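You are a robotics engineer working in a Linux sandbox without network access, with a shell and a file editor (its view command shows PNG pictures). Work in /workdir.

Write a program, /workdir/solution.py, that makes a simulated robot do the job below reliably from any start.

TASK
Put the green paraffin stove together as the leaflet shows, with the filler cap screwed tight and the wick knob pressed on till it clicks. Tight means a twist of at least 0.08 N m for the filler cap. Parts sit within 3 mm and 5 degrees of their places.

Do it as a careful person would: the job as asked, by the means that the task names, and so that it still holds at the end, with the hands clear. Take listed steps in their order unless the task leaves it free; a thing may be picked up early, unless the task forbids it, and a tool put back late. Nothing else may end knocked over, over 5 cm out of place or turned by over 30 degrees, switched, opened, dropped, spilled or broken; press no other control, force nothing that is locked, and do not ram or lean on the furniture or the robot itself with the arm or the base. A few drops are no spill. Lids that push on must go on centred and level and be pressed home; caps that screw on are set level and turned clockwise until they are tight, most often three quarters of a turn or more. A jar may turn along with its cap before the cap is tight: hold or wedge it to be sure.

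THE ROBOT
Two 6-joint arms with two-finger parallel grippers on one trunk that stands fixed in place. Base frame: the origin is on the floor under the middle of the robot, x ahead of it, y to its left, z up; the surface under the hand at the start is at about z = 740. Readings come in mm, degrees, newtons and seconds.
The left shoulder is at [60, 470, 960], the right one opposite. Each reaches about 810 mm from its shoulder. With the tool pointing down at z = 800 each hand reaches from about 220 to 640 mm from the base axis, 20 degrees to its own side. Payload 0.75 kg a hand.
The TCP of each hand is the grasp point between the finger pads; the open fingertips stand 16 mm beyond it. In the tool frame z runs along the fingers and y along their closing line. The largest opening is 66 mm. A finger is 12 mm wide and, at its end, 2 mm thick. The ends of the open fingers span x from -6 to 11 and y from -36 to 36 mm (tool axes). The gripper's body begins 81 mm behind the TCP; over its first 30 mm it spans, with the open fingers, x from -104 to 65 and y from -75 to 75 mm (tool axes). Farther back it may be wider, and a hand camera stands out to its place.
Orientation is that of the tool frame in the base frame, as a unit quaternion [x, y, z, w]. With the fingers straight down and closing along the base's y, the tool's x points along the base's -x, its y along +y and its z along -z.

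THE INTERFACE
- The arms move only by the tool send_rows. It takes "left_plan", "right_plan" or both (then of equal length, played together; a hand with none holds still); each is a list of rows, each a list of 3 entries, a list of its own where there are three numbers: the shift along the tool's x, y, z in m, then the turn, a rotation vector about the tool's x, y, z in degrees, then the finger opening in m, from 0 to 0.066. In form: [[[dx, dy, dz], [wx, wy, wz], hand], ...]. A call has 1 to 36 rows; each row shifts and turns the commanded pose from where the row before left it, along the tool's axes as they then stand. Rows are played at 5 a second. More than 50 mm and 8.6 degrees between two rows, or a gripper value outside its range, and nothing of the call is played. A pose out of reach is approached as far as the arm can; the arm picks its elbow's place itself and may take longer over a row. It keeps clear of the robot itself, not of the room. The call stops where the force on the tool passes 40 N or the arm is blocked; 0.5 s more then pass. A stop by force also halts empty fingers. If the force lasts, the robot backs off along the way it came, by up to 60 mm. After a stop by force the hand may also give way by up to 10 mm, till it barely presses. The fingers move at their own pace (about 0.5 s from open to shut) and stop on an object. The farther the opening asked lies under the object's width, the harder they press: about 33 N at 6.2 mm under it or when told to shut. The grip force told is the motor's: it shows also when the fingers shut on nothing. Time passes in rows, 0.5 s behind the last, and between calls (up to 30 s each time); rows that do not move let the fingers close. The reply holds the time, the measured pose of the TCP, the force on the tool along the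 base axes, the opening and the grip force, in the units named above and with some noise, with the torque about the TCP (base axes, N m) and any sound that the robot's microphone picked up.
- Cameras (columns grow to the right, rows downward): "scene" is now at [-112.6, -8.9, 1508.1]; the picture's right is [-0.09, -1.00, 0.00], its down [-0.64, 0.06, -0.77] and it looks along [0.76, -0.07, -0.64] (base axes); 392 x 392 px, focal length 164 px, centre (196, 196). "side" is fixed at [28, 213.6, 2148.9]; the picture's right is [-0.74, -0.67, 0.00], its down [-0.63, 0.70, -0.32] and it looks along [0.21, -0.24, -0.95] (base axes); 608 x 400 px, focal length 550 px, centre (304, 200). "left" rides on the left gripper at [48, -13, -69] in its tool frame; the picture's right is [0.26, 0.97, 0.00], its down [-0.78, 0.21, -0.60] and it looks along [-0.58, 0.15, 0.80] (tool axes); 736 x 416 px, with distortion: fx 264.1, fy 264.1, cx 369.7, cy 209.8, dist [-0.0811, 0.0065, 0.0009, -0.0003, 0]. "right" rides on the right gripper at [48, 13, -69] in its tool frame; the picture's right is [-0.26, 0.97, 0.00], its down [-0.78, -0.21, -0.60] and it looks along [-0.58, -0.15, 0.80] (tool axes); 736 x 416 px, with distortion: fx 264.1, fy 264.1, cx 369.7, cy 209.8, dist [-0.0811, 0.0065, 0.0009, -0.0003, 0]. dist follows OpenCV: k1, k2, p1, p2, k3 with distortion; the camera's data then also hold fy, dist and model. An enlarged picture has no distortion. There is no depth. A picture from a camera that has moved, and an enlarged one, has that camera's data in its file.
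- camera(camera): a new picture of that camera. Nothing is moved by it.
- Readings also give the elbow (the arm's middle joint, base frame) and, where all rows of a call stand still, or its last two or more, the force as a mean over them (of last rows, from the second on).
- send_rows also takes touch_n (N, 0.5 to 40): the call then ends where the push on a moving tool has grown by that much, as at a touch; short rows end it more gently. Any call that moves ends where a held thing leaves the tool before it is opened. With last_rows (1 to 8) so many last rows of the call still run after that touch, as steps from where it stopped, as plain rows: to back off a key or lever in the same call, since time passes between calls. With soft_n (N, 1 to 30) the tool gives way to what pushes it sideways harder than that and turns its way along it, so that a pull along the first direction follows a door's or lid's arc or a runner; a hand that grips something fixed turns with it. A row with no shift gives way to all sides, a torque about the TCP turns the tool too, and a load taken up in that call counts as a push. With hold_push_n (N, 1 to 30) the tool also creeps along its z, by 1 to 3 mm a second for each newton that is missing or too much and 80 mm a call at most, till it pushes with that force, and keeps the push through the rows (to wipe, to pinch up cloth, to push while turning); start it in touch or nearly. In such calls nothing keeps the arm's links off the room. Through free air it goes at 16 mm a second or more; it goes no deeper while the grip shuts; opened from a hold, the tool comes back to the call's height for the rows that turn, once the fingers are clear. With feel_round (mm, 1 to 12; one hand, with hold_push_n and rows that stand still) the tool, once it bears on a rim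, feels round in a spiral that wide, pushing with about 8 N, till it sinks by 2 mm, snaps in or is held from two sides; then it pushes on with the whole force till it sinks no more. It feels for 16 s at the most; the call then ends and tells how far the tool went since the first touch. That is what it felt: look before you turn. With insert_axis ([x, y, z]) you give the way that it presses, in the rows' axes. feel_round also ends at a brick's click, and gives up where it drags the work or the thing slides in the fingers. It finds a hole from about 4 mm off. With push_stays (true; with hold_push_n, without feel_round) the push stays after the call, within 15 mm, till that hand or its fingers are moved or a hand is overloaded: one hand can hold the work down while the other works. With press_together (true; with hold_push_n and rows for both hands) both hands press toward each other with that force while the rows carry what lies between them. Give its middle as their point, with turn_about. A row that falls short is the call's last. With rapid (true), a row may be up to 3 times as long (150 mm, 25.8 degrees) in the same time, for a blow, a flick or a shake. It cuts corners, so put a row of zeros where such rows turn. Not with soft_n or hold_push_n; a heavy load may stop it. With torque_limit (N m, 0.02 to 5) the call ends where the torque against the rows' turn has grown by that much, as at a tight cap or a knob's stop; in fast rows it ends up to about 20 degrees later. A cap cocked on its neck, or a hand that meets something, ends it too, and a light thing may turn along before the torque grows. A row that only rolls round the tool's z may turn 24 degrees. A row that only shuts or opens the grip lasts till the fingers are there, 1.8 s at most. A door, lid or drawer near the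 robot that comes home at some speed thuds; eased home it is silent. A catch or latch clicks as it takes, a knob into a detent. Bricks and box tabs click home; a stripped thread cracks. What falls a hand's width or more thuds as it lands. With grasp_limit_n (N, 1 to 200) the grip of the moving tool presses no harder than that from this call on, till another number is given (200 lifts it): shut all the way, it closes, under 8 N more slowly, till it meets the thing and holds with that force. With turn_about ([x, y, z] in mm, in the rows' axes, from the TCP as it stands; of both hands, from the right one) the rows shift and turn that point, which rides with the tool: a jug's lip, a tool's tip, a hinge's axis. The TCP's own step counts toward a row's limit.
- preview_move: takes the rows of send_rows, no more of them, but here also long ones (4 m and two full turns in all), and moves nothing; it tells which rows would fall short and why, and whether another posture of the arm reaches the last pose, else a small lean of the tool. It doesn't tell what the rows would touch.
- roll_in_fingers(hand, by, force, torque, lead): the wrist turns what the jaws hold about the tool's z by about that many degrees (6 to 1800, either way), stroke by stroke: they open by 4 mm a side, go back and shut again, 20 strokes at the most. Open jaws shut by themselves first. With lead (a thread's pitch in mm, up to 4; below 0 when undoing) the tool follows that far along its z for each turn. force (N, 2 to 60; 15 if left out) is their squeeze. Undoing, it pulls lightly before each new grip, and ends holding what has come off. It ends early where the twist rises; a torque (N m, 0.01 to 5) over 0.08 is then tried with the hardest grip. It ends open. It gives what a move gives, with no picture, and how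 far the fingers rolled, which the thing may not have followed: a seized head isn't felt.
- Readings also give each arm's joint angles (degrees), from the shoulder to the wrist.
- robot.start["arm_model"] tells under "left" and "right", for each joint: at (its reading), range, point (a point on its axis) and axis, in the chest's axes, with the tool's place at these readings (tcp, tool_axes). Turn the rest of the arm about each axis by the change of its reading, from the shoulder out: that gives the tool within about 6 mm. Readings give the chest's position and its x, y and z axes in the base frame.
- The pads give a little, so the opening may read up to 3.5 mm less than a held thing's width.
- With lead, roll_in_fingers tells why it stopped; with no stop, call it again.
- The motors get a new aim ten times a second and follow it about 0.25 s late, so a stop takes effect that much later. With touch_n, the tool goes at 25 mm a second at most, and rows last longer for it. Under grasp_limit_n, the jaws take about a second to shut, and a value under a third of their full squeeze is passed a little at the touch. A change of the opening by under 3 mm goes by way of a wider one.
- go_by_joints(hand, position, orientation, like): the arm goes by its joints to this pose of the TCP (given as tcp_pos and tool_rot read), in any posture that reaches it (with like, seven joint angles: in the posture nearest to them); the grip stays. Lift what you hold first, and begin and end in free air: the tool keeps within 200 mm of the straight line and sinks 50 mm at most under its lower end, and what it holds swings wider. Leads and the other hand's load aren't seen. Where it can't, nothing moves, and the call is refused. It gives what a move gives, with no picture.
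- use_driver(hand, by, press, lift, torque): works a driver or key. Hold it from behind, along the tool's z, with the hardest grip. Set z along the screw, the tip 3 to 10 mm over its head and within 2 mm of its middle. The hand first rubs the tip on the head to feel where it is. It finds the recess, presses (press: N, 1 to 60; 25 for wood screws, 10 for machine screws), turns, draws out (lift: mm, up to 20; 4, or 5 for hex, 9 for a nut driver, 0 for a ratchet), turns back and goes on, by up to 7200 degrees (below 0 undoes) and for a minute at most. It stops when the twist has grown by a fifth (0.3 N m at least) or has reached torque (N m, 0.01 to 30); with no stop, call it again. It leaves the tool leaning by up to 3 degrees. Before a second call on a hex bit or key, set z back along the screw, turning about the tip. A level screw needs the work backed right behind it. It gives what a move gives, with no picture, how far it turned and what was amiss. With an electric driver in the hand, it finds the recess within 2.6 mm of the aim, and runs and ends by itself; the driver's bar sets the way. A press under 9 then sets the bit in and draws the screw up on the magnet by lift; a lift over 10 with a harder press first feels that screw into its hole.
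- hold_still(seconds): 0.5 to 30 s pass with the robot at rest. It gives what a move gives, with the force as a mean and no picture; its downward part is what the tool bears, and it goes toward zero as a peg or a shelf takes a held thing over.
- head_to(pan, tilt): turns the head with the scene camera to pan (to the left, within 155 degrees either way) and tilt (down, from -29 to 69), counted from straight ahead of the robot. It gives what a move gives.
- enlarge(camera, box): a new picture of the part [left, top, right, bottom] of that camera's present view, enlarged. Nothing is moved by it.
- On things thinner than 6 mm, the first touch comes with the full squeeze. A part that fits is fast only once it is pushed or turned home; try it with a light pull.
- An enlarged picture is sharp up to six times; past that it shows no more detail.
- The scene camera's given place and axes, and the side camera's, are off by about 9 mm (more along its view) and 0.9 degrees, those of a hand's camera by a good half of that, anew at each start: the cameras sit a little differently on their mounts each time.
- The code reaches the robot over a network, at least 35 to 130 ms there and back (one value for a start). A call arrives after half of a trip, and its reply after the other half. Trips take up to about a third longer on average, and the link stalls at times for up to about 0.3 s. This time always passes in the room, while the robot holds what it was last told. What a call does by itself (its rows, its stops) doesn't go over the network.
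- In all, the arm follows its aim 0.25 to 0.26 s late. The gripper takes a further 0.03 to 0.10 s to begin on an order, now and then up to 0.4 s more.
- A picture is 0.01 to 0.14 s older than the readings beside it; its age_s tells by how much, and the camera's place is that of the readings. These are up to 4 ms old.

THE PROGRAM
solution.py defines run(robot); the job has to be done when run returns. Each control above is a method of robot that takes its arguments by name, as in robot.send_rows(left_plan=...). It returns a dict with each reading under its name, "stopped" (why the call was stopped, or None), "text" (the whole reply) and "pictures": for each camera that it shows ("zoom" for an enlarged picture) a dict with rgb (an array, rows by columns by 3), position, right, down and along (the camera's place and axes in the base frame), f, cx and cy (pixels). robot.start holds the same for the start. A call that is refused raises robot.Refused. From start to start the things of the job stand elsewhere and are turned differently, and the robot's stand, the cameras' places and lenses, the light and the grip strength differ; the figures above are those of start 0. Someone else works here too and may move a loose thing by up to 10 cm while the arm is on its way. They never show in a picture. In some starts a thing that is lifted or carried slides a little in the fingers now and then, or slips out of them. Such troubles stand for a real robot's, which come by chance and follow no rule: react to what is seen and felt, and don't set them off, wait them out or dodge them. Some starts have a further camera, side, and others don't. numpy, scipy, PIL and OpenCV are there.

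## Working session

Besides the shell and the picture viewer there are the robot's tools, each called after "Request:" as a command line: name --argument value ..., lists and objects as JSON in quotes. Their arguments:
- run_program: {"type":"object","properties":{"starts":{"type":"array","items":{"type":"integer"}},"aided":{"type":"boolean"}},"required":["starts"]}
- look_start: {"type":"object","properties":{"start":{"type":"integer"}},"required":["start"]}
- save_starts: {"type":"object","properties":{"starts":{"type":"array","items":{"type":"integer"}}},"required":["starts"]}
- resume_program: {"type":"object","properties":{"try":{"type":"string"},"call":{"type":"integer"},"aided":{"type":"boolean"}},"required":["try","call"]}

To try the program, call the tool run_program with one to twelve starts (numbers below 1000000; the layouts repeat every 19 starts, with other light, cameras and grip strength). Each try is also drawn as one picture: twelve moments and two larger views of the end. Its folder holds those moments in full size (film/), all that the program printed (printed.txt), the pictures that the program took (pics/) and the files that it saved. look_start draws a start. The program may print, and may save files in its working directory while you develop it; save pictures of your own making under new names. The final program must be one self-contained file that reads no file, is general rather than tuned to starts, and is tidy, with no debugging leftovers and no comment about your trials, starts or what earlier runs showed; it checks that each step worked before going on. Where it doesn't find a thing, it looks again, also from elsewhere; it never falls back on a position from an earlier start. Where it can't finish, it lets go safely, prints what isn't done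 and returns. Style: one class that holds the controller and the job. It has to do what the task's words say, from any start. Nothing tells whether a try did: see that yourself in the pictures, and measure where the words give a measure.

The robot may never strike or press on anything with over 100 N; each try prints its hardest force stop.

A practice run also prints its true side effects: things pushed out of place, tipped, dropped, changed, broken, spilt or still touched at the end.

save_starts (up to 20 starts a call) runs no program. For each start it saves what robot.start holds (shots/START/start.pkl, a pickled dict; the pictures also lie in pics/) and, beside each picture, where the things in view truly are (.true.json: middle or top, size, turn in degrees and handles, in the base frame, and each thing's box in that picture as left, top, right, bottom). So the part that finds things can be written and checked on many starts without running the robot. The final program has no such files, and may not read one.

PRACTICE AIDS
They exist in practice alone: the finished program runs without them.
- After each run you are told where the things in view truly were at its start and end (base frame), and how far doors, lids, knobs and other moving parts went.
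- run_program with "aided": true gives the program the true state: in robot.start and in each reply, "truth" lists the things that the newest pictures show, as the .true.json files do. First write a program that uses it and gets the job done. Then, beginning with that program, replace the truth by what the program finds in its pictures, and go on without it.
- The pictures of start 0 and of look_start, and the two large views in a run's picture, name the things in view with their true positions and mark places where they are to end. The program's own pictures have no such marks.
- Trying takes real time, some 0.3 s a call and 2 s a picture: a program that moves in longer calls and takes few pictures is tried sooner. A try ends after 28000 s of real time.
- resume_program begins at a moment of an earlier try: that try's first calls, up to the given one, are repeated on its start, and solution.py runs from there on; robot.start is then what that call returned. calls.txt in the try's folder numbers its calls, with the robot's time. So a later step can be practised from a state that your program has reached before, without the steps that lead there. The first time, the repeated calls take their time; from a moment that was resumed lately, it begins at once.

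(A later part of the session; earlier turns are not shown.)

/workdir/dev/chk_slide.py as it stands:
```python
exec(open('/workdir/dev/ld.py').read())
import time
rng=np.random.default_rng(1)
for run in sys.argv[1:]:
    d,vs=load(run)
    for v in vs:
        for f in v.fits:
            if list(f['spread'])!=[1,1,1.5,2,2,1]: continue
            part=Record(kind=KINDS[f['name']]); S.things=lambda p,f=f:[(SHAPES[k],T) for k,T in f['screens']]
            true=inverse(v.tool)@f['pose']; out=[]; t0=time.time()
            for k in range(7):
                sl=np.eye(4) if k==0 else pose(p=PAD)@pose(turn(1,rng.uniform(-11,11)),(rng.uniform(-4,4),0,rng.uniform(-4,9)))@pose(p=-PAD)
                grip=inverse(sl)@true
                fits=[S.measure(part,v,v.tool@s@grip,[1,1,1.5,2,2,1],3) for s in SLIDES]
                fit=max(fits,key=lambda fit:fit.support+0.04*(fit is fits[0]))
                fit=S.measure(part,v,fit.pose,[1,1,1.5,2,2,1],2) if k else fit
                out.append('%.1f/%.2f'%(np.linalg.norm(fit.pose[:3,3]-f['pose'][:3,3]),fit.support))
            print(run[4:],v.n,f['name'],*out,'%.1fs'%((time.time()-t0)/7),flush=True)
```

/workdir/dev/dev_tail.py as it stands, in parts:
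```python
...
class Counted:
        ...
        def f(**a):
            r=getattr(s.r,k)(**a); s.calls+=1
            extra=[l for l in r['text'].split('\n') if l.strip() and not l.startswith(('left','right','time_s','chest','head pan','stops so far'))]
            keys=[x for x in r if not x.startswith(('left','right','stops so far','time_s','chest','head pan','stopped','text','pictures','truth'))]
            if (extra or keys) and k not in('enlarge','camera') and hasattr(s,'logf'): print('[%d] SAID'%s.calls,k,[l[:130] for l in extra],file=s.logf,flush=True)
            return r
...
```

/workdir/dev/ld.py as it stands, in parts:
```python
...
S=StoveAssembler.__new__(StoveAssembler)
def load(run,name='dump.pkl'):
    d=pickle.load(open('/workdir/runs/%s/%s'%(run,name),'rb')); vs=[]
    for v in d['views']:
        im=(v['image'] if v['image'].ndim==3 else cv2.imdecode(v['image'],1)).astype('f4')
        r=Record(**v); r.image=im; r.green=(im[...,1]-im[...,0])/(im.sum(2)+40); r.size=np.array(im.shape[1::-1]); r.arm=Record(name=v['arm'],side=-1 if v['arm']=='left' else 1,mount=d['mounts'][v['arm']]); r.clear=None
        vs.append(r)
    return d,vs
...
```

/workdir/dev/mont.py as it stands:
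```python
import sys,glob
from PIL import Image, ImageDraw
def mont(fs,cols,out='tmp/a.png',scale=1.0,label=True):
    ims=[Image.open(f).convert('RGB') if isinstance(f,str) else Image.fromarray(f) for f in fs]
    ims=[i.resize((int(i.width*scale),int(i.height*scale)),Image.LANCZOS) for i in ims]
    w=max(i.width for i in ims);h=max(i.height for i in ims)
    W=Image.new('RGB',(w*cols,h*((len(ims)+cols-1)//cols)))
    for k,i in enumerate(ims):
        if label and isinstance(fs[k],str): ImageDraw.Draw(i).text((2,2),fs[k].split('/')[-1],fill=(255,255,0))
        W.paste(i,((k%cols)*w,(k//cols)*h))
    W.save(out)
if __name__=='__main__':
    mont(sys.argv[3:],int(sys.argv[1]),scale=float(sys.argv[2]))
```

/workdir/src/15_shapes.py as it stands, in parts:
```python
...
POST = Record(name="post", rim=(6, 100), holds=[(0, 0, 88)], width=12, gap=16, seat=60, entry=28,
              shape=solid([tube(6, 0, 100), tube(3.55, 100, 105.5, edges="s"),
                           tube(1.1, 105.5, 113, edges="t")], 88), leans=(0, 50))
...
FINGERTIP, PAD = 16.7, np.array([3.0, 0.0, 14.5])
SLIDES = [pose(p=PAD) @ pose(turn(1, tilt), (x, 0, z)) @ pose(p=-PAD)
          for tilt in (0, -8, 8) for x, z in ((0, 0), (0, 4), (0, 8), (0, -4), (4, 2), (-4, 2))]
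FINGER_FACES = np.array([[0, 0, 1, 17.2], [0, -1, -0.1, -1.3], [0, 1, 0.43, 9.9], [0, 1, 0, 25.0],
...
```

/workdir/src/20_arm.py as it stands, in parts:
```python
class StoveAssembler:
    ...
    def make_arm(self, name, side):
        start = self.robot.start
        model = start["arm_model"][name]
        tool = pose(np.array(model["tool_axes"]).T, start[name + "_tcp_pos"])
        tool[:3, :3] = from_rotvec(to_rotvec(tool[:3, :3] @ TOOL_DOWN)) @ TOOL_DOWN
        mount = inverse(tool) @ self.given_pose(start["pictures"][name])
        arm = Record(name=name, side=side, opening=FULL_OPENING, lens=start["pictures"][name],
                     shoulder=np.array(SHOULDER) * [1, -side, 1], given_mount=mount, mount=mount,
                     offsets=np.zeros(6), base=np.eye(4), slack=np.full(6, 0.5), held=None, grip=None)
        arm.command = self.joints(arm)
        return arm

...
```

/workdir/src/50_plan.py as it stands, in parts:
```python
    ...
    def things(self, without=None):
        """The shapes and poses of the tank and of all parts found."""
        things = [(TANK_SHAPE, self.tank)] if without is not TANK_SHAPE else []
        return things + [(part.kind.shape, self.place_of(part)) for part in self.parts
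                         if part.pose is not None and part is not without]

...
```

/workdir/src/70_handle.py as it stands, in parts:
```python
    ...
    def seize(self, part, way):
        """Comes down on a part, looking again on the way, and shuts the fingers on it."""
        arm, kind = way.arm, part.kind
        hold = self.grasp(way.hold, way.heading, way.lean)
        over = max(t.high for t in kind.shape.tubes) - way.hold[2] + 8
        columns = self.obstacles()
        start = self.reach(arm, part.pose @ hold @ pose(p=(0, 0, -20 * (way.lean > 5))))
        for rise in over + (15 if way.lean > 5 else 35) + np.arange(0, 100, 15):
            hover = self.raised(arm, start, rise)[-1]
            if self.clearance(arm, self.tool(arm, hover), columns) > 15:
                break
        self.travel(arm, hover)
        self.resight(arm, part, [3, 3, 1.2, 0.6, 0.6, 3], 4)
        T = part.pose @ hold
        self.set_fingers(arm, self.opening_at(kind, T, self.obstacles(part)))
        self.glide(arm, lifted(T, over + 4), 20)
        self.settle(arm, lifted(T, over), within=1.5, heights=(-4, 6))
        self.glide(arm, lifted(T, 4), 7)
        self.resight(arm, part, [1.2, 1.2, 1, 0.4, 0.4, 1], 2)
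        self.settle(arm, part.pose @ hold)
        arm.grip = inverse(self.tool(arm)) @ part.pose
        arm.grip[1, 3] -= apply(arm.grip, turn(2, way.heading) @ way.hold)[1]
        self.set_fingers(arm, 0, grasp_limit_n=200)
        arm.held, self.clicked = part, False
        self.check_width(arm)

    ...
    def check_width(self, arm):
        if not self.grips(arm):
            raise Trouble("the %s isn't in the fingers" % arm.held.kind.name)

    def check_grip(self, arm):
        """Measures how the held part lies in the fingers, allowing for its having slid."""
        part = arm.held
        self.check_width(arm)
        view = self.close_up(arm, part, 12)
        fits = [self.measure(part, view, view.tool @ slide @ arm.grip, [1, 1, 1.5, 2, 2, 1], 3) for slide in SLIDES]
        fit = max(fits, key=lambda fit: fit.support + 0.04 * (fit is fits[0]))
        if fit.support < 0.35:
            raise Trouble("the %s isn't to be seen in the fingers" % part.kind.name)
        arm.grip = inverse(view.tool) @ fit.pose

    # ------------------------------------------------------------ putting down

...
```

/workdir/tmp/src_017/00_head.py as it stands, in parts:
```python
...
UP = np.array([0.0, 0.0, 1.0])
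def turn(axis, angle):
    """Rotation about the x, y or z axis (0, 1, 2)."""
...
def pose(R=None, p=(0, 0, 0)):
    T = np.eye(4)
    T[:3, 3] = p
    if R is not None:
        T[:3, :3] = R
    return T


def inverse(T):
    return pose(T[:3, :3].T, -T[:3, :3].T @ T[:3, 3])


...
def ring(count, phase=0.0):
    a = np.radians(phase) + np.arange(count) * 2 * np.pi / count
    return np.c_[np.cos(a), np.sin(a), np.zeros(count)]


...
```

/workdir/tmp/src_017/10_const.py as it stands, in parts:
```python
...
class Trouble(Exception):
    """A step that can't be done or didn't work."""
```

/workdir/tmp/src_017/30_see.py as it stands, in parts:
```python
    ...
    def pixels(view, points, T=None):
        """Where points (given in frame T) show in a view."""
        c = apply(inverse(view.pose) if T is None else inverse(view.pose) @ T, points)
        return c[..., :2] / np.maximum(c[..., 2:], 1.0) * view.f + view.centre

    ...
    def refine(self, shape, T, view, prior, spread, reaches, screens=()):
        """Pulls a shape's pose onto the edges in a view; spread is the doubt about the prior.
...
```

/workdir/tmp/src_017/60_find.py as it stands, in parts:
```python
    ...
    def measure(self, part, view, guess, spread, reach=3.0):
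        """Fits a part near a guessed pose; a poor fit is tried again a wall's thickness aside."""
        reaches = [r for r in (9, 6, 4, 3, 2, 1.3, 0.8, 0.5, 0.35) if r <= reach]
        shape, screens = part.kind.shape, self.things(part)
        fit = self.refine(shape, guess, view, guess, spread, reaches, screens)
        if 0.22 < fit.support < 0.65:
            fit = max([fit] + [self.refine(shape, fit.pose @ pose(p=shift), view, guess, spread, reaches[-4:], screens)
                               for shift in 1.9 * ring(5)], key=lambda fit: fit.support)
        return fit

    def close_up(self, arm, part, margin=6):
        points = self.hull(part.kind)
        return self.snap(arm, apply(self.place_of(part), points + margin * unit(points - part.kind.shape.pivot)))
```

```bash
cd /workdir; python3 - <<'E'
def sub(p,a,b,n=1):
    s=open(p).read(); assert a in s,(p,a); open(p,'w').write(s.replace(a,b) if n==0 else s.replace(a,b,n))
s=open('src/70_handle.py').read()
old=s[s.index("    def check_grip("):s.index("    # ------------------------------------------------------------ putting down")]
sub('src/70_handle.py',old,'''    def measure_held(self, part, view, grip, expected):
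        """Fits a held part; if it matches worse than expected, also as if it had slid."""
        spread, screens = [1, 1, 1.5, 2, 2, 1], self.things(part)
        first = self.measure(part, view, view.tool @ grip, spread, 3)
        if first.support > expected - 0.06:
            return first
        rough = [self.refine(part.kind.shape, T, view, T, spread, (3, 2, 1.3, 0.8, 0.5), screens)
                 for T in view.tool @ SLIDES @ grip]
        others = [self.measure(part, view, fit.pose, spread, 1.3)
                  for fit in sorted(rough, key=lambda fit: -fit.support)[:3]]
        return max([first] + others, key=lambda fit: fit.support - 0.03 * (fit is not first)
                   - 0.01 * min(np.linalg.norm((fit.pose - first.pose)[:3, 3]), 11))

    def check_grip(self, arm):
        """Measures how the held part lies in the fingers."""
        self.check_width(arm)
        view = self.close_up(arm, arm.held, 12)
        fit = self.measure_held(arm.held, view, arm.grip, arm.match)
        if fit.support < 0.35:
            raise Trouble("the %s isn't to be seen in the fingers" % arm.held.kind.name)
        arm.grip, arm.match = inverse(view.tool) @ fit.pose, max(fit.support, 0.6)

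''')
sub('src/70_handle.py',"arm.held, self.clicked = part, False","arm.held, arm.match, self.clicked = part, 0.9, False")
sub('src/20_arm.py',"held=None, grip=None)","held=None, grip=None, match=0.0)")
sub('src/15_shapes.py',"""SLIDES = [pose(p=PAD) @ pose(turn(1, tilt), (x, 0, z)) @ pose(p=-PAD)
          for tilt in (0, -8, 8) for x, z in ((0, 0), (0, 4), (0, 8), (0, -4), (4, 2), (-4, 2))]""",
"""SLIDES = np.array([pose(p=PAD) @ pose(turn(1, tilt), (x, 0, z)) @ pose(p=-PAD) for tilt in (0, -7, 7)
                   for x, z in ((0, 1.5), (0, 5), (0, 9), (0, -2.5), (3.5, 0), (-3.5, 0), (3.5, 5), (-3.5, 5))])""")
s=open('src/60_find.py').read()
old=s[s.index("        if 0.22 < fit.support < 0.65:"):s.index("    def close_up")]
sub('src/60_find.py',old,'''        for _ in range(2):
            if not 0.22 < fit.support < 0.68:
                break
            other = max((self.refine(shape, fit.pose @ pose(p=shift), view, guess, spread, reaches[-4:], screens)
                         for shift in np.r_[1.9 * ring(5), [2.2 * UP, -2.2 * UP]]), key=lambda fit: fit.support)
            if other.support < fit.support + 0.02:
                break
            fit = other
        return fit

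''')
s=open('dev/chk_slide.py').read()
a=s.index("                fits=[S.measure"); b=s.index("                out.append")
s=s[:a]+"                fit=S.measure_held(part,v,grip,0.9)\n                if k==0: f['pose']=fit.pose; moved=np.linalg.norm((inverse(v.tool)@fit.pose-true)[:3,3]); out.append('[%.1f]'%moved); true=inverse(v.tool)@fit.pose\n"+s[b:]
open('dev/chk_slide.py','w').write(s)
E
(python3 dev/chk_slide.py 017_start0 017_start3 > tmp/m1.txt 2>&1 & python3 dev/chk_slide.py 017_start9 017_start12 > tmp/m2.txt 2>&1; wait); cat tmp/m1.txt tmp/m2.txt;  python3 dev/mont.py 2 1 runs/017_start9/o0051_POST.jpg runs/017_start9/o0179_POST.jpg runs/017_start3/o0159_SHIELD.jpg runs/017_start12/o0169_KNOB.jpg
```

```text
start0 25 CAP [0.1] 0.0/0.71 1.0/0.73 0.6/0.71 0.3/0.71 0.2/0.71 0.0/0.69 0.0/0.69 1.0s
start0 28 CAP [0.0] 0.0/0.73 0.3/0.72 0.2/0.70 0.8/0.66 0.1/0.71 0.2/0.72 0.0/0.73 1.0s
start0 117 KNOB [0.1] 0.0/0.63 0.7/0.65 0.0/0.64 0.0/0.62 0.4/0.67 0.2/0.66 0.2/0.62 1.2s
start0 119 KNOB [0.0] 0.0/0.66 0.2/0.67 0.3/0.68 0.0/0.66 0.0/0.66 0.0/0.66 0.2/0.66 1.2s
start0 181 SHIELD [0.2] 0.0/0.76 0.1/0.76 0.4/0.59 0.1/0.76 0.2/0.75 0.0/0.76 0.0/0.76 1.5s
start0 183 SHIELD [0.2] 0.0/0.80 2.6/0.65 3.7/0.51 0.1/0.77 0.2/0.70 0.4/0.70 0.3/0.75 1.5s
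start3 21 NARROW [0.0] 0.0/0.88 0.0/0.87 0.0/0.88 0.0/0.88 0.0/0.87 0.0/0.88 0.0/0.88 0.7s
start3 23 NARROW [0.0] 0.0/0.93 0.0/0.93 0.0/0.94 0.0/0.94 0.0/0.93 0.0/0.93 0.0/0.93 0.8s
start3 63 WIDE [0.0] 0.0/0.79 0.1/0.79 0.0/0.79 0.0/0.78 0.0/0.79 0.2/0.79 0.0/0.78 1.4s
start3 65 WIDE [0.0] 0.0/0.90 0.0/0.90 0.0/0.90 0.0/0.90 0.0/0.90 0.0/0.90 0.0/0.90 0.7s
start3 73 WIDE [0.0] 0.0/0.94 0.0/0.94 0.0/0.94 0.0/0.94 0.0/0.94 0.0/0.94 0.0/0.94 0.7s
start3 115 SPREADER [0.0] 0.0/0.80 0.0/0.80 0.0/0.80 0.0/0.80 0.1/0.78 0.0/0.80 0.0/0.80 0.7s
start3 118 SPREADER [0.0] 0.0/0.79 0.0/0.79 0.0/0.79 0.0/0.79 0.0/0.79 0.0/0.79 0.0/0.79 0.9s
start3 157 SHIELD [2.7] 0.0/0.76 0.1/0.73 0.0/0.76 0.0/0.76 0.0/0.76 0.0/0.76 0.0/0.76 1.6s
start3 159 SHIELD [2.4] 0.0/0.76 0.1/0.76 2.2/0.52 0.1/0.75 0.0/0.75 0.0/0.77 0.5/0.61 1.6s
start3 169 SHIELD [2.5] 0.0/0.75 0.1/0.75 0.0/0.75 0.1/0.65 0.1/0.74 5.9/0.43 0.3/0.65 1.6s
start9 49 POST [0.3] 0.0/0.98 0.1/0.98 0.2/0.97 0.1/0.98 0.2/0.98 1.8/0.84 1.0/0.92 0.5s
start9 51 POST [0.1] 0.0/0.68 0.4/0.67 0.4/0.65 13.7/0.67 1.0/0.65 0.3/0.65 11.3/0.66 1.2s
start9 104 POST [0.2] 0.0/0.94 0.1/0.94 0.1/0.94 0.4/0.94 0.2/0.93 0.2/0.93 0.1/0.93 0.7s
start9 106 POST [0.3] 0.0/0.85 0.2/0.85 0.4/0.87 0.1/0.85 0.9/0.85 0.1/0.85 0.5/0.86 0.7s
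start9 158 POST [0.3] 0.0/0.79 0.5/0.80 1.0/0.79 0.2/0.80 0.3/0.80 0.3/0.80 0.4/0.80 0.8s
start9 160 POST [0.3] 0.0/0.81 1.4/0.81 1.1/0.79 1.1/0.80 1.1/0.80 0.1/0.81 1.1/0.81 0.8s
start9 179 POST [0.1] 0.0/0.79 5.6/0.73 2.1/0.79 1.6/0.80 1.2/0.79 0.3/0.76 2.7/0.76 0.8s
start9 222 SUPPORT [0.0] 0.0/0.72 0.2/0.72 0.2/0.72 0.1/0.71 0.2/0.71 0.1/0.70 0.2/0.71 1.7s
start9 224 SUPPORT [0.0] 0.0/0.67 0.1/0.67 0.1/0.66 0.0/0.67 0.1/0.67 0.1/0.67 0.0/0.67 2.0s
start9 227 SUPPORT [0.0] 0.0/0.66 2.1/0.60 0.3/0.69 0.0/0.65 0.1/0.67 0.1/0.66 0.3/0.66 2.0s
start9 230 SUPPORT [0.0] 0.0/0.65 0.4/0.64 0.1/0.65 2.2/0.59 0.4/0.65 0.1/0.65 0.1/0.66 2.3s
start9 233 SUPPORT [0.0] 0.0/0.65 0.1/0.67 0.0/0.66 0.0/0.66 0.1/0.65 0.1/0.67 0.0/0.65 2.1s
start9 237 SUPPORT [0.4] 0.0/0.63 0.4/0.63 0.0/0.63 0.0/0.63 1.9/0.55 0.5/0.62 0.0/0.63 2.0s
start12 18 CAP [0.6] 0.0/0.87 0.5/0.82 1.1/0.73 0.6/0.82 0.4/0.81 0.5/0.86 0.0/0.87 0.7s
start12 20 CAP [0.1] 0.0/0.83 0.1/0.83 0.5/0.80 0.1/0.82 0.0/0.83 0.4/0.81 0.0/0.82 0.7s
start12 46 CAP [0.7] 0.0/0.78 0.7/0.75 0.6/0.76 0.1/0.75 0.8/0.76 0.5/0.75 0.6/0.76 0.7s
start12 48 CAP [0.5] 0.0/0.77 0.4/0.78 0.7/0.71 0.1/0.75 0.1/0.81 0.0/0.77 0.3/0.78 0.8s
start12 166 KNOB [0.1] 0.0/0.58 0.2/0.61 0.6/0.58 0.0/0.57 0.3/0.61 0.0/0.57 2.4/0.51 1.0s
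start12 169 KNOB [0.0] 0.0/0.54 0.0/0.57 1.8/0.50 0.3/0.58 2.0/0.56 0.1/0.56 0.1/0.58 1.1s
start12 181 KNOB [0.0] 0.0/0.55 0.5/0.58 0.1/0.56 0.1/0.54 0.7/0.60 0.0/0.55 0.2/0.59 1.1s
start12 194 KNOB [0.0] 0.0/0.56 0.1/0.57 0.0/0.56 0.0/0.58 0.0/0.57 0.2/0.57 0.2/0.57 1.1s
start12 252 NARROW [0.9] 0.0/0.79 0.0/0.80 0.0/0.80 0.0/0.80 0.0/0.80 0.0/0.80 0.0/0.79 1.1s
start12 254 NARROW [0.0] 0.0/0.96 0.0/0.96 0.0/0.96 0.1/0.95 0.0/0.96 0.0/0.96 0.0/0.96 0.9s
```

View /workdir/tmp/a.png

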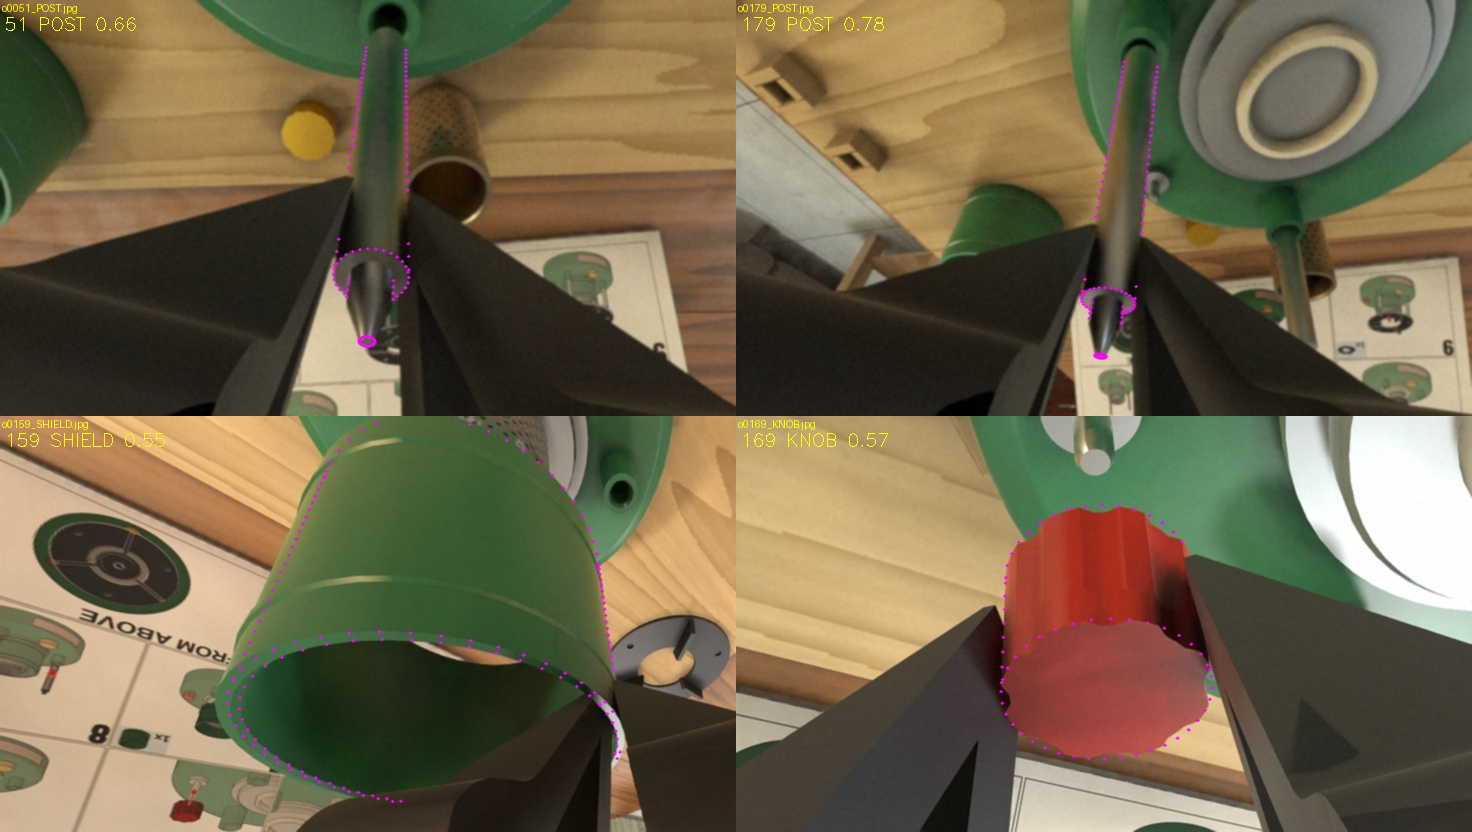

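```bash
cd /workdir; cat > tmp/t.py <<'E'
exec(open('/workdir/dev/ld.py').read())
d,vs=load('017_start9'); ims=[]
for v in vs:
    for f in v.fits:
        if f['name']=='POST' and list(f['spread'])==[1,1,1.5,2,2,1]:
            c=S.pixels(v,np.zeros((1,3)),f['pose'])[0]; x0,y0=int(c[0]-45),int(max(c[1]-35,0))
            im=cv2.resize(np.clip(v.image[y0:y0+80,x0:x0+90]*1.3,0,255).astype('u1'),None,fx=4,fy=4,interpolation=cv2.INTER_CUBIC)
            for r,z,col in((6,0,(255,0,255)),(4.5,0,(0,255,255)),(6,4,(255,255,0))):
                for u in S.pixels(v,r*ring(14)+UP*z,f['pose']): cv2.circle(im,tuple(int(x) for x in (u-[x0,y0]+.5)*4),1,col,-1)
            ims.append(im)
mont(ims,4)
E
python3 tmp/t.py
```

```text
(no output)
```

View /workdir/tmp/a.png

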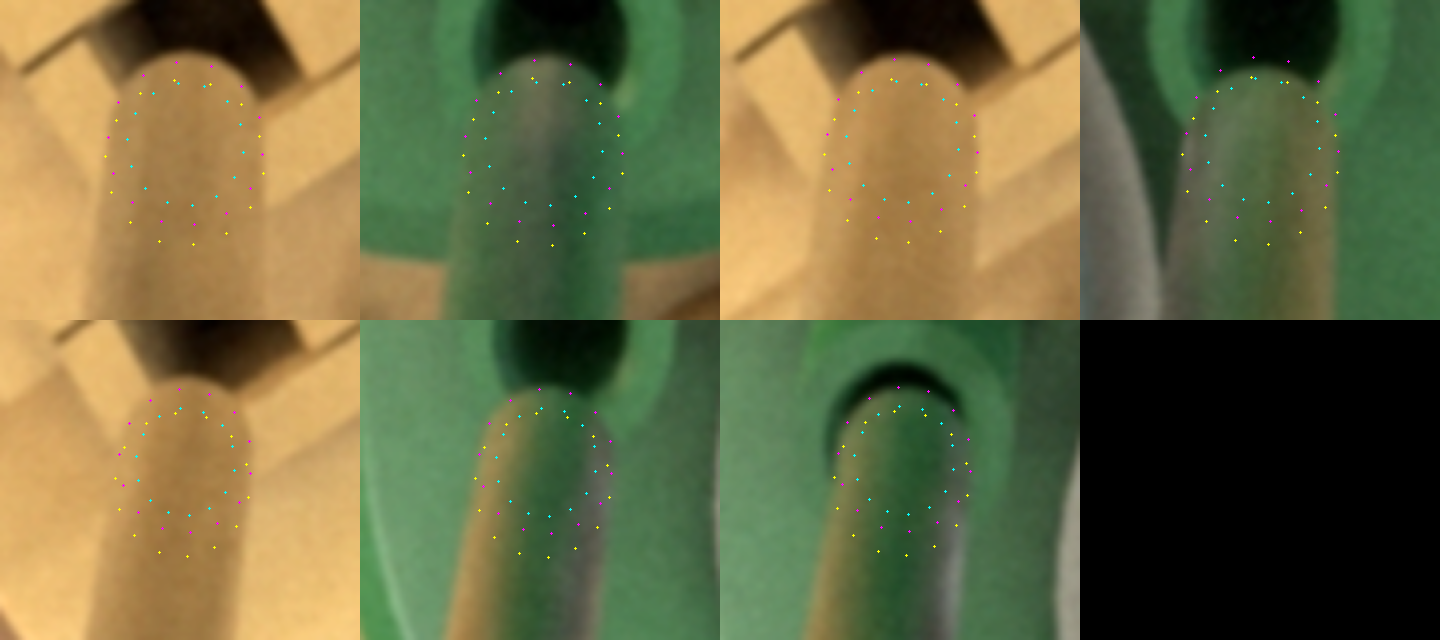

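```bash
cd /workdir; sed -i 's/shape=solid(\[tube(6, 0, 100), /shape=solid([tube(6, 0, 100, edges="tsb"), /' src/15_shapes.py; cat dev/chk_find.py; python3 dev/chk_slide.py 017_start9 | grep POST; python3 dev/chk_find.py 016_start0 016_start12 017_start9 2>&1 | cut -c1-200 | grep -i "post\|start\|Error\|line"
```

```text
exec(open('dev/ld.py').read())
import time
def cand(self,*a):
    r=StoveAssembler.candidates(self,*a); self.c=r; self.f=[]; return r
def conf(self,*a):
    r=StoveAssembler.confirm(self,*a); self.f.append(r); return r
S.__class__=type('X',(StoveAssembler,),dict(candidates=cand,confirm=conf))
for run in sys.argv[1:]:
    d,vs=load(run); t0=time.time()
    sv=[v for v in vs if v.tag][:9]
    S.tank=d['tank']; S.arms=[]; S.holders=[]; S.parts=[Record(kind=k,pose=None) for k in (SUPPORT,SHIELD,WIDE,SPREADER,NARROW,CAP,KNOB,POST,POST,POST)]
    tk=next(t for t in d['truth'] if t['name']=='stove tank'); off=S.tank[:3,3]-[*tk['centre'][:2],752]; o=[]
    for part in S.parts:
        k=part.kind; S.locate(part,sv)
        tr=[np.array(t['centre'][:2])+off[:2] for t in d['truth'] if TRUE.get(t['name']) is k] or [np.zeros(2)]
        r=[(m,f.support,min(np.linalg.norm(f.pose[:2,3]-x) for x in tr)) for (m,_),f in zip(S.c,S.f)]
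        good=[x for x in r if x[2]<8]; bad=[x for x in r if x[2]>=8]
        o.append('%s %s|%s%s'%(k.name[:6],'%.2f+%.2f'%max(good,key=lambda x:x[0]+x[1])[:2] if good else '-','%.2f+%.2f'%max(bad,key=lambda x:x[0]+x[1])[:2] if bad else '-','' if part.pose is not None else ' MISSED'))
    print(run,'%.0fs'%(time.time()-t0),'; '.join(o),flush=True)
start9 49 POST [0.6] 0.0/0.96 0.2/0.96 0.0/0.96 0.0/0.96 0.3/0.96 0.0/0.96 0.1/0.96 0.7s
start9 51 POST [0.2] 0.0/0.68 0.2/0.68 0.1/0.66 12.9/0.63 0.9/0.64 0.1/0.67 0.4/0.68 1.2s
start9 104 POST [0.3] 0.0/0.94 2.7/0.74 0.1/0.93 0.1/0.93 0.3/0.93 0.1/0.93 0.3/0.93 0.8s
start9 106 POST [0.7] 0.0/0.82 0.3/0.84 0.4/0.83 0.1/0.84 0.1/0.82 0.0/0.83 0.4/0.83 0.9s
start9 158 POST [0.9] 0.0/0.81 0.1/0.81 0.4/0.80 0.1/0.81 0.2/0.80 0.3/0.80 0.1/0.81 0.9s
start9 160 POST [0.2] 0.0/0.81 0.1/0.82 0.1/0.83 0.2/0.82 0.2/0.82 0.4/0.83 0.5/0.81 0.9s
start9 179 POST [0.0] 0.0/0.79 0.7/0.76 1.8/0.73 0.1/0.79 1.8/0.72 0.2/0.78 0.0/0.79 1.2s
  File "/workdir/dev/chk_find.py", line 14, in <module>
  File "<string>", line 1033, in locate
AttributeError: 'X' object has no attribute 'board'
```

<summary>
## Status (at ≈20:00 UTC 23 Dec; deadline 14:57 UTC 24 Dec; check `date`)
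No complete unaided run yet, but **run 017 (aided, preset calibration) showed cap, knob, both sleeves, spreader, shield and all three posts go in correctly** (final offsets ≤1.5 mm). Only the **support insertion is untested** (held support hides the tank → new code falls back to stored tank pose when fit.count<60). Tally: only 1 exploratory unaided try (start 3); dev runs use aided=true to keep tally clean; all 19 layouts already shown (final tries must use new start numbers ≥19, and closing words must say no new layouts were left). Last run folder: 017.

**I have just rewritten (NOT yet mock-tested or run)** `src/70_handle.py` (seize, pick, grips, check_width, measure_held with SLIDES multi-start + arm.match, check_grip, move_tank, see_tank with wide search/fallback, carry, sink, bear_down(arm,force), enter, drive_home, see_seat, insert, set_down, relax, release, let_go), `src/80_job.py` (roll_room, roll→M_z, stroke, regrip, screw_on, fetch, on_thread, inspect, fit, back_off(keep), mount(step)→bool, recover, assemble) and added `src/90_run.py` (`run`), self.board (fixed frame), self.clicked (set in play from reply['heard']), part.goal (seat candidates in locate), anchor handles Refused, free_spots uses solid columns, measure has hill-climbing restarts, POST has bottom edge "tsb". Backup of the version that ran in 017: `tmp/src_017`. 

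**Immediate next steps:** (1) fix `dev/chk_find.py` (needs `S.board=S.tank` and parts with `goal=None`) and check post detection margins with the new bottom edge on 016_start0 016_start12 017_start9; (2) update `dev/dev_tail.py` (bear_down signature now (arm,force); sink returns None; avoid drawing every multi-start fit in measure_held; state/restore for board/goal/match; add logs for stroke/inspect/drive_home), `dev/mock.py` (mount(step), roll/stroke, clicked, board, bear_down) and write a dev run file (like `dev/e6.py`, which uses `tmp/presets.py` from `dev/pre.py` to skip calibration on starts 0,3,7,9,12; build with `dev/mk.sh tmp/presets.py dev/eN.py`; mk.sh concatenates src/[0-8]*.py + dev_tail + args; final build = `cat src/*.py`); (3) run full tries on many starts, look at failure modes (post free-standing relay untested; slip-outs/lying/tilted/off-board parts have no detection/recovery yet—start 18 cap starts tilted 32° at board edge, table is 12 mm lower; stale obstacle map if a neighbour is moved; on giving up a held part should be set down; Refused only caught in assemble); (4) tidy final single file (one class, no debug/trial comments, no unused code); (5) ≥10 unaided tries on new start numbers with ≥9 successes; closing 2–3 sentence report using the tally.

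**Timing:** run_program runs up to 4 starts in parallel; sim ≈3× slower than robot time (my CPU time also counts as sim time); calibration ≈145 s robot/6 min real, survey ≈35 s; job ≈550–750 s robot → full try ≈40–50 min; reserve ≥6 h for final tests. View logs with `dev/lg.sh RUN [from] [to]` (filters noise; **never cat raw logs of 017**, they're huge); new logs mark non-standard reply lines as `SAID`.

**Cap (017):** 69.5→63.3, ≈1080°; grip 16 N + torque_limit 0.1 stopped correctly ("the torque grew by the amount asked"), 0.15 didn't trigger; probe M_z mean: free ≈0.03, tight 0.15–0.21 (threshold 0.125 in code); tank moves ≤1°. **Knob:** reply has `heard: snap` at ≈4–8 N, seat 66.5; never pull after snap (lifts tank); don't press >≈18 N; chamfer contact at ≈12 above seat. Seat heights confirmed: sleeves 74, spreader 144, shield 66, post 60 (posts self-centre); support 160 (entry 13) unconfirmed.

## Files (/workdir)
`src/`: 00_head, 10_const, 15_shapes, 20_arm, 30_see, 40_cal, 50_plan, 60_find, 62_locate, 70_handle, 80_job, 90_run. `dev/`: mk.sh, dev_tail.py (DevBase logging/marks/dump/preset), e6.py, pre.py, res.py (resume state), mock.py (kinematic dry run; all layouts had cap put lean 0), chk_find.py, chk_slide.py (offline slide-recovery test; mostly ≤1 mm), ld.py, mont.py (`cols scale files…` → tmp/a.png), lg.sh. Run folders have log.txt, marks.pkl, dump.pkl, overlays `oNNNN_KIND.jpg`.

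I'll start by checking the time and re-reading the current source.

```bash
cd /workdir; ls; wc -l src/*.py dev/*.py; cat src/00_head.py src/10_const.py src/15_shapes.py
```

```text
dev
pics
runs
shots
solution.py
src
start0
tmp
    92 src/00_head.py
    29 src/10_const.py
    80 src/15_shapes.py
   207 src/20_arm.py
   167 src/30_see.py
   134 src/40_cal.py
   201 src/50_plan.py
    56 src/60_find.py
   101 src/62_locate.py
   227 src/70_handle.py
   160 src/80_job.py
     4 src/90_run.py
    60 dev/base.py
   102 dev/cal1.py
   125 dev/cal2.py
    19 dev/chk_find.py
    17 dev/chk_slide.py
   106 dev/dev_tail.py
    29 dev/e1.py
    22 dev/e2.py
    25 dev/e3.py
    21 dev/e4.py
    15 dev/e5.py
    16 dev/e6.py
    15 dev/f1.py
    31 dev/f2.py
    26 dev/fitlib.py
    24 dev/fr1.py
    22 dev/kin.py
    23 dev/ld.py
    25 dev/m1.py
    16 dev/m2.py
    10 dev/m3.py
    54 dev/mock.py
    13 dev/mont.py
    15 dev/mv.py
    14 dev/plot.py
    11 dev/pre.py
     6 dev/res.py
     8 dev/t1.py
    30 dev/tank1.py
    44 dev/tank2.py
    46 dev/tank3.py
    62 dev/tankfit.py
  2510 total
"""Assembles the paraffin wick stove in the order of its leaflet.

Lengths are in mm and angles in degrees; poses are 4 x 4 matrices in the base frame.
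The arms first calibrate themselves on the tank.  Each part is then found with a hand
camera, measured again in the fingers, lowered onto its seat and looked at once more.
"""
from types import SimpleNamespace as Record

import cv2
import numpy as np

UP = np.array([0.0, 0.0, 1.0])


def turn(axis, angle):
    """Rotation about the x, y or z axis (0, 1, 2)."""
    c, s = np.cos(np.radians(angle)), np.sin(np.radians(angle))
    i, j = (axis + 1) % 3, (axis + 2) % 3
    R = np.eye(3)
    R[i, i], R[j, j], R[j, i], R[i, j] = c, c, s, -s
    return R


def from_rotvec(w):
    return cv2.Rodrigues(np.radians(np.array(w, float)))[0]


def to_rotvec(R):
    w = np.array([R[2, 1] - R[1, 2], R[0, 2] - R[2, 0], R[1, 0] - R[0, 1]]) / 2
    sine = np.linalg.norm(w)
    return np.degrees(w * np.arctan2(sine, (np.trace(R) - 1) / 2) / max(sine, 1e-12))


def from_quaternion(q):
    v, w = np.array(q[:3], float), q[3]
    return from_rotvec(unit(v) * 2 * np.degrees(np.arctan2(np.linalg.norm(v), w)))


def unit(v):
    return v / np.maximum(np.linalg.norm(v, axis=-1, keepdims=True), 1e-12)


def angle_between(a, b):
    return np.degrees(np.arctan2(np.linalg.norm(np.cross(a, b)), np.dot(a, b)))


def swing(a, b):
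    """The smallest rotation that takes direction a to direction b."""
    return from_rotvec(unit(np.cross(a, b)) * angle_between(a, b))


def pose(R=None, p=(0, 0, 0)):
    T = np.eye(4)
    T[:3, 3] = p
    if R is not None:
        T[:3, :3] = R
    return T


def inverse(T):
    return pose(T[:3, :3].T, -T[:3, :3].T @ T[:3, 3])


def apply(T, points):
    return np.asarray(points, float) @ T[:3, :3].T + T[:3, 3]


def nudge(d):
    """Pose from a shift and a rotation vector."""
    return pose(from_rotvec(d[3:]), d[:3])


def difference(A, B):
    """The nudge that takes A to B, in A's axes."""
    D = inverse(A) @ B
    return np.r_[D[:3, 3], to_rotvec(D[:3, :3])]


def lifted(T, height):
    return pose(p=UP * height) @ T


def ring(count, phase=0.0):
    a = np.radians(phase) + np.arange(count) * 2 * np.pi / count
    return np.c_[np.cos(a), np.sin(a), np.zeros(count)]


def tube(radius, low, high, bore=0.0, at=(0.0, 0.0), edges="ts"):
    """An upright cylinder; edges names those to look for: top, inner top, bottom, sides."""
    return Record(radius=radius, low=low, high=high, bore=bore, at=np.r_[at, 0.0], edges=edges)


# The arm: link lengths, usable joint ranges, and the joints' stiffness in N m per degree.
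SHOULDER, UPPER_ARM, FOREARM, WRIST = (60.0, 470.0, 960.0), (59.55, 0.0, 300.0), 300.0, 200.0
TOOL_AXES = np.array([[0.0, 0, 1], [0, 1, 0], [-1, 0, 0]])
TOOL_DOWN = np.diag([-1.0, 1, -1])
JOINT_LOW = np.array([-60.0, -70, 24, -110, 16, -168])
JOINT_HIGH = np.array([110.0, 66, 150, 110, 112, 168])
JOINT_STIFFNESS = np.radians([43.0, 265, 227, 10, 37, 10.4])
PARKED = np.array([5.0, -25, 105, 0, 95, 5])
FULL_OPENING, NARROW_GAP = 66.0, 7.0
TRAVEL_ROOM, RELAY_COST = 26.0, 18.0

# The tank, from the middle of its foot; x points from the filler neck to the far socket.
NECK, SPINDLE = (-81.6, 1.3), (41.5, -71.9)
SOCKET_CIRCLE = 72.0
SOCKETS = [tuple(SOCKET_CIRCLE * e[:2]) for e in ring(3)]
TANK = [tube(104.0, 0, 54, edges="t"), tube(96.0, 54, 60, edges=""),
        tube(52.0, 60, 66, edges="t"), tube(45.0, 66, 74, edges="t"),
        tube(25.5, 74, 81, 22.5, edges="ti"),
        tube(11.5, 60, 74, 9.1, NECK, "ti"),
        tube(8.1, 60, 66, 0, SPINDLE, "t"), tube(3.0, 66, 80, 0, SPINDLE, "")]
TANK += [tube(10.5, 60, 88, 7.3, at, "ti") for at in SOCKETS]
BOARD, BOARD_THICKNESS = ((-150.0, 190.0), (-360.0, 360.0)), 12.0
FIELDS = [(-40, -315, 80)] + [(x, y, 25) for y in (-285, -95, 95, 285) for x in (-65, 105)]


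class Trouble(Exception):
    """A step that can't be done or didn't work."""




def solid(tubes, pivot, lines=()):
    return Record(tubes=tubes, pivot=UP * pivot, lines=[np.array(line, float) for line in lines])


TANK_SHAPE = solid(TANK, 70)
FINS = [turn(2, angle) for angle in (60, 180, 300)]

# The kinds of parts, from the middle of their undersides.  rim: radius and height of the circle
# to find them by.  holds: where the fingertips go.  width: what lies between the fingers.
# seat: height in the tank's frame.  entry: height over the seat where the part meets its guide.
CAP = Record(name="filler cap", shape=solid([tube(14.9, 0, 15, edges="tsb")], 10), rim=(14.9, 15),
             holds=[(-2.7, 0, 7)], width=29.6, gap=16, seat=69.5, entry=4.5, leans=(0, 45))
KNOB = Record(name="wick knob", shape=solid([tube(11.8, 0, 19, edges="tsb")], 12), rim=(11.8, 19),
              holds=[(0, 0, 10)], width=23.6, gap=16, seat=66.4, entry=14.6, leans=(0, 45))
NARROW = Record(name="narrow sleeve", shape=solid([tube(21.05, 0, 78, 18.7, edges="tisb")], 60),
                rim=(21.05, 78), holds=[(0, 0, 66)], width=42, gap=16, seat=74, entry=7, leans=(0, 45))
WIDE = Record(name="wide sleeve", shape=solid([tube(29.8, 0, 74, 27.7, edges="tisb")], 60),
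              rim=(29.8, 74), holds=[(0, 0, 63)], width=59.6, gap=6.4, seat=74, entry=7, leans=(0, 45))
SPREADER = Record(name="flame spreader", rim=(24.5, 11), holds=[(0, 0, 18)], width=14.1, gap=16,
                  shape=solid([tube(17, 0, 8, edges=""), tube(24.5, 8, 11, edges="t"),
                               tube(7.05, 11, 23), tube(4.9, 23, 25, edges="t")], 15),
                  seat=144, entry=8, leans=(0, 45))
SHIELD = Record(name="heat shield", shape=solid([tube(48.2, 0, 78, 46.5, edges="tisb")], 65),
                rim=(48.2, 78), holds=[(0, 47.2, 69), (0, -47.2, 69)], width=2.2, gap=16,
                seat=66, entry=8, leans=(0, 45))
POST = Record(name="post", rim=(6, 100), holds=[(0, 0, 88)], width=12, gap=16, seat=60, entry=28,
              shape=solid([tube(6, 0, 100, edges="tsb"), tube(3.55, 100, 105.5, edges="s"),
                           tube(1.1, 105.5, 113, edges="t")], 88), leans=(0, 50))
SUPPORT = Record(name="pot support", rim=(88, 2.6), holds=[(40, 0, 12), (-40, 0, 12)], width=6, gap=16,
                 shape=solid([tube(88, 0, 2.6, 39.2, edges="ti")]
                             + [tube(4.3, 0, 2.6, at=at, edges="t") for at in SOCKETS]
                             + [tube(2.9, 2.6, 22.7, at=r * R[:2, 0], edges="")
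                                for R in FINS for r in range(36, 81, 4)], 10,
                             [(R @ [35, y, 23], R @ [80, y, 23]) for R in FINS for y in (-3, 3)]),
                 seat=160, entry=13, leans=(0, 45))
STEPS = [(CAP, NECK), (KNOB, SPINDLE)] + [(kind, (0, 0)) for kind in (NARROW, WIDE, SPREADER, SHIELD)]
STEPS += [(POST, at) for at in SOCKETS] + [(SUPPORT, (0, 0))]
FASTENED = (CAP, KNOB)
CAP_HOME, CAP_TWIST, CAP_GRIP, ROLL_FRICTION = 63.3, 0.08, 18.0, 0.045
CHOCKS, HOLDER = solid([tube(120, 0, 20)], 0), solid([tube(19, 0, 22)], 0)

# The hand, in the tool's axes.  A finger is a wedge, given as half spaces (normal, offset)
# from its inner face; PAD is the point of the fingertips that bears on a part.
FINGERTIP, PAD = 16.7, np.array([3.0, 0.0, 14.5])
SLIDES = np.array([pose(p=PAD) @ pose(turn(1, tilt), (x, 0, z)) @ pose(p=-PAD) for tilt in (0, -7, 7)
                   for x, z in ((0, 1.5), (0, 5), (0, 9), (0, -2.5), (3.5, 0), (-3.5, 0), (3.5, 5), (-3.5, 5))])
FINGER_FACES = np.array([[0, 0, 1, 17.2], [0, -1, -0.1, -1.3], [0, 1, 0.43, 9.9], [0, 1, 0, 25.0],
                         [1, 0, 0.2, 12.3], [-1, 0, 0.36, 8.1], [0, 0, -1, 72.0]])


def finger_point(across, outward, back, side=1, opening=0.0):
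    """A point on a finger, this far back from its tip; across and outward run from 0 to 1."""
    x = (1 - across) * (-1.5 - 0.36 * back) + across * (8.37 + 0.2 * back)
    y = (1 - outward) * 0.1 * back + outward * min(2.13 + 0.43 * back, 24)
    return np.array([x, side * (opening / 2 + y), FINGERTIP - back])


def finger_shape(opening):
    """The edges of the fingers that their own camera sees."""
    ends = [((0.15, 0, 0), (0.85, 0, 0)), ((0, 0, 1), (0, 0, 26)), ((1, 1, 1), (1, 1, 26))]
    return solid([], FINGERTIP, [[finger_point(*end, side, opening) for end in line]
                                 for line in ends for side in (-1, 1)])


def block(x, y, z, step=1000.0):
    """Points on the faces of a box."""
    axes = [np.linspace(a, b, int((b - a) / step) + 2) for a, b in (x, y, z)]
    grid = np.stack(np.meshgrid(*axes), -1).reshape(-1, 3)
    return grid[np.any((grid == grid.min(0)) | (grid == grid.max(0)), axis=1)]


FINGER_POINTS = np.array([finger_point(across, outward, back, side) for side in (-1, 1)
                          for back in (0, 5, 10, 16, 23, 31, 40, 50, 62, 75)
                          for across in np.linspace(0, 1, 3 + back // 22) for outward in (0, 1)])
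BODY_POINTS = np.concatenate([block((-22, 22), (-76, 76), (-102, -70), 17),
                              block((22, 63), (-26, 26), (-96, -68), 15),
                              block((-112, -40), (-26, 26), (-135, -90), 19),
                              block((-38, 34), (-32, 32), (-225, -102), 28)])
```

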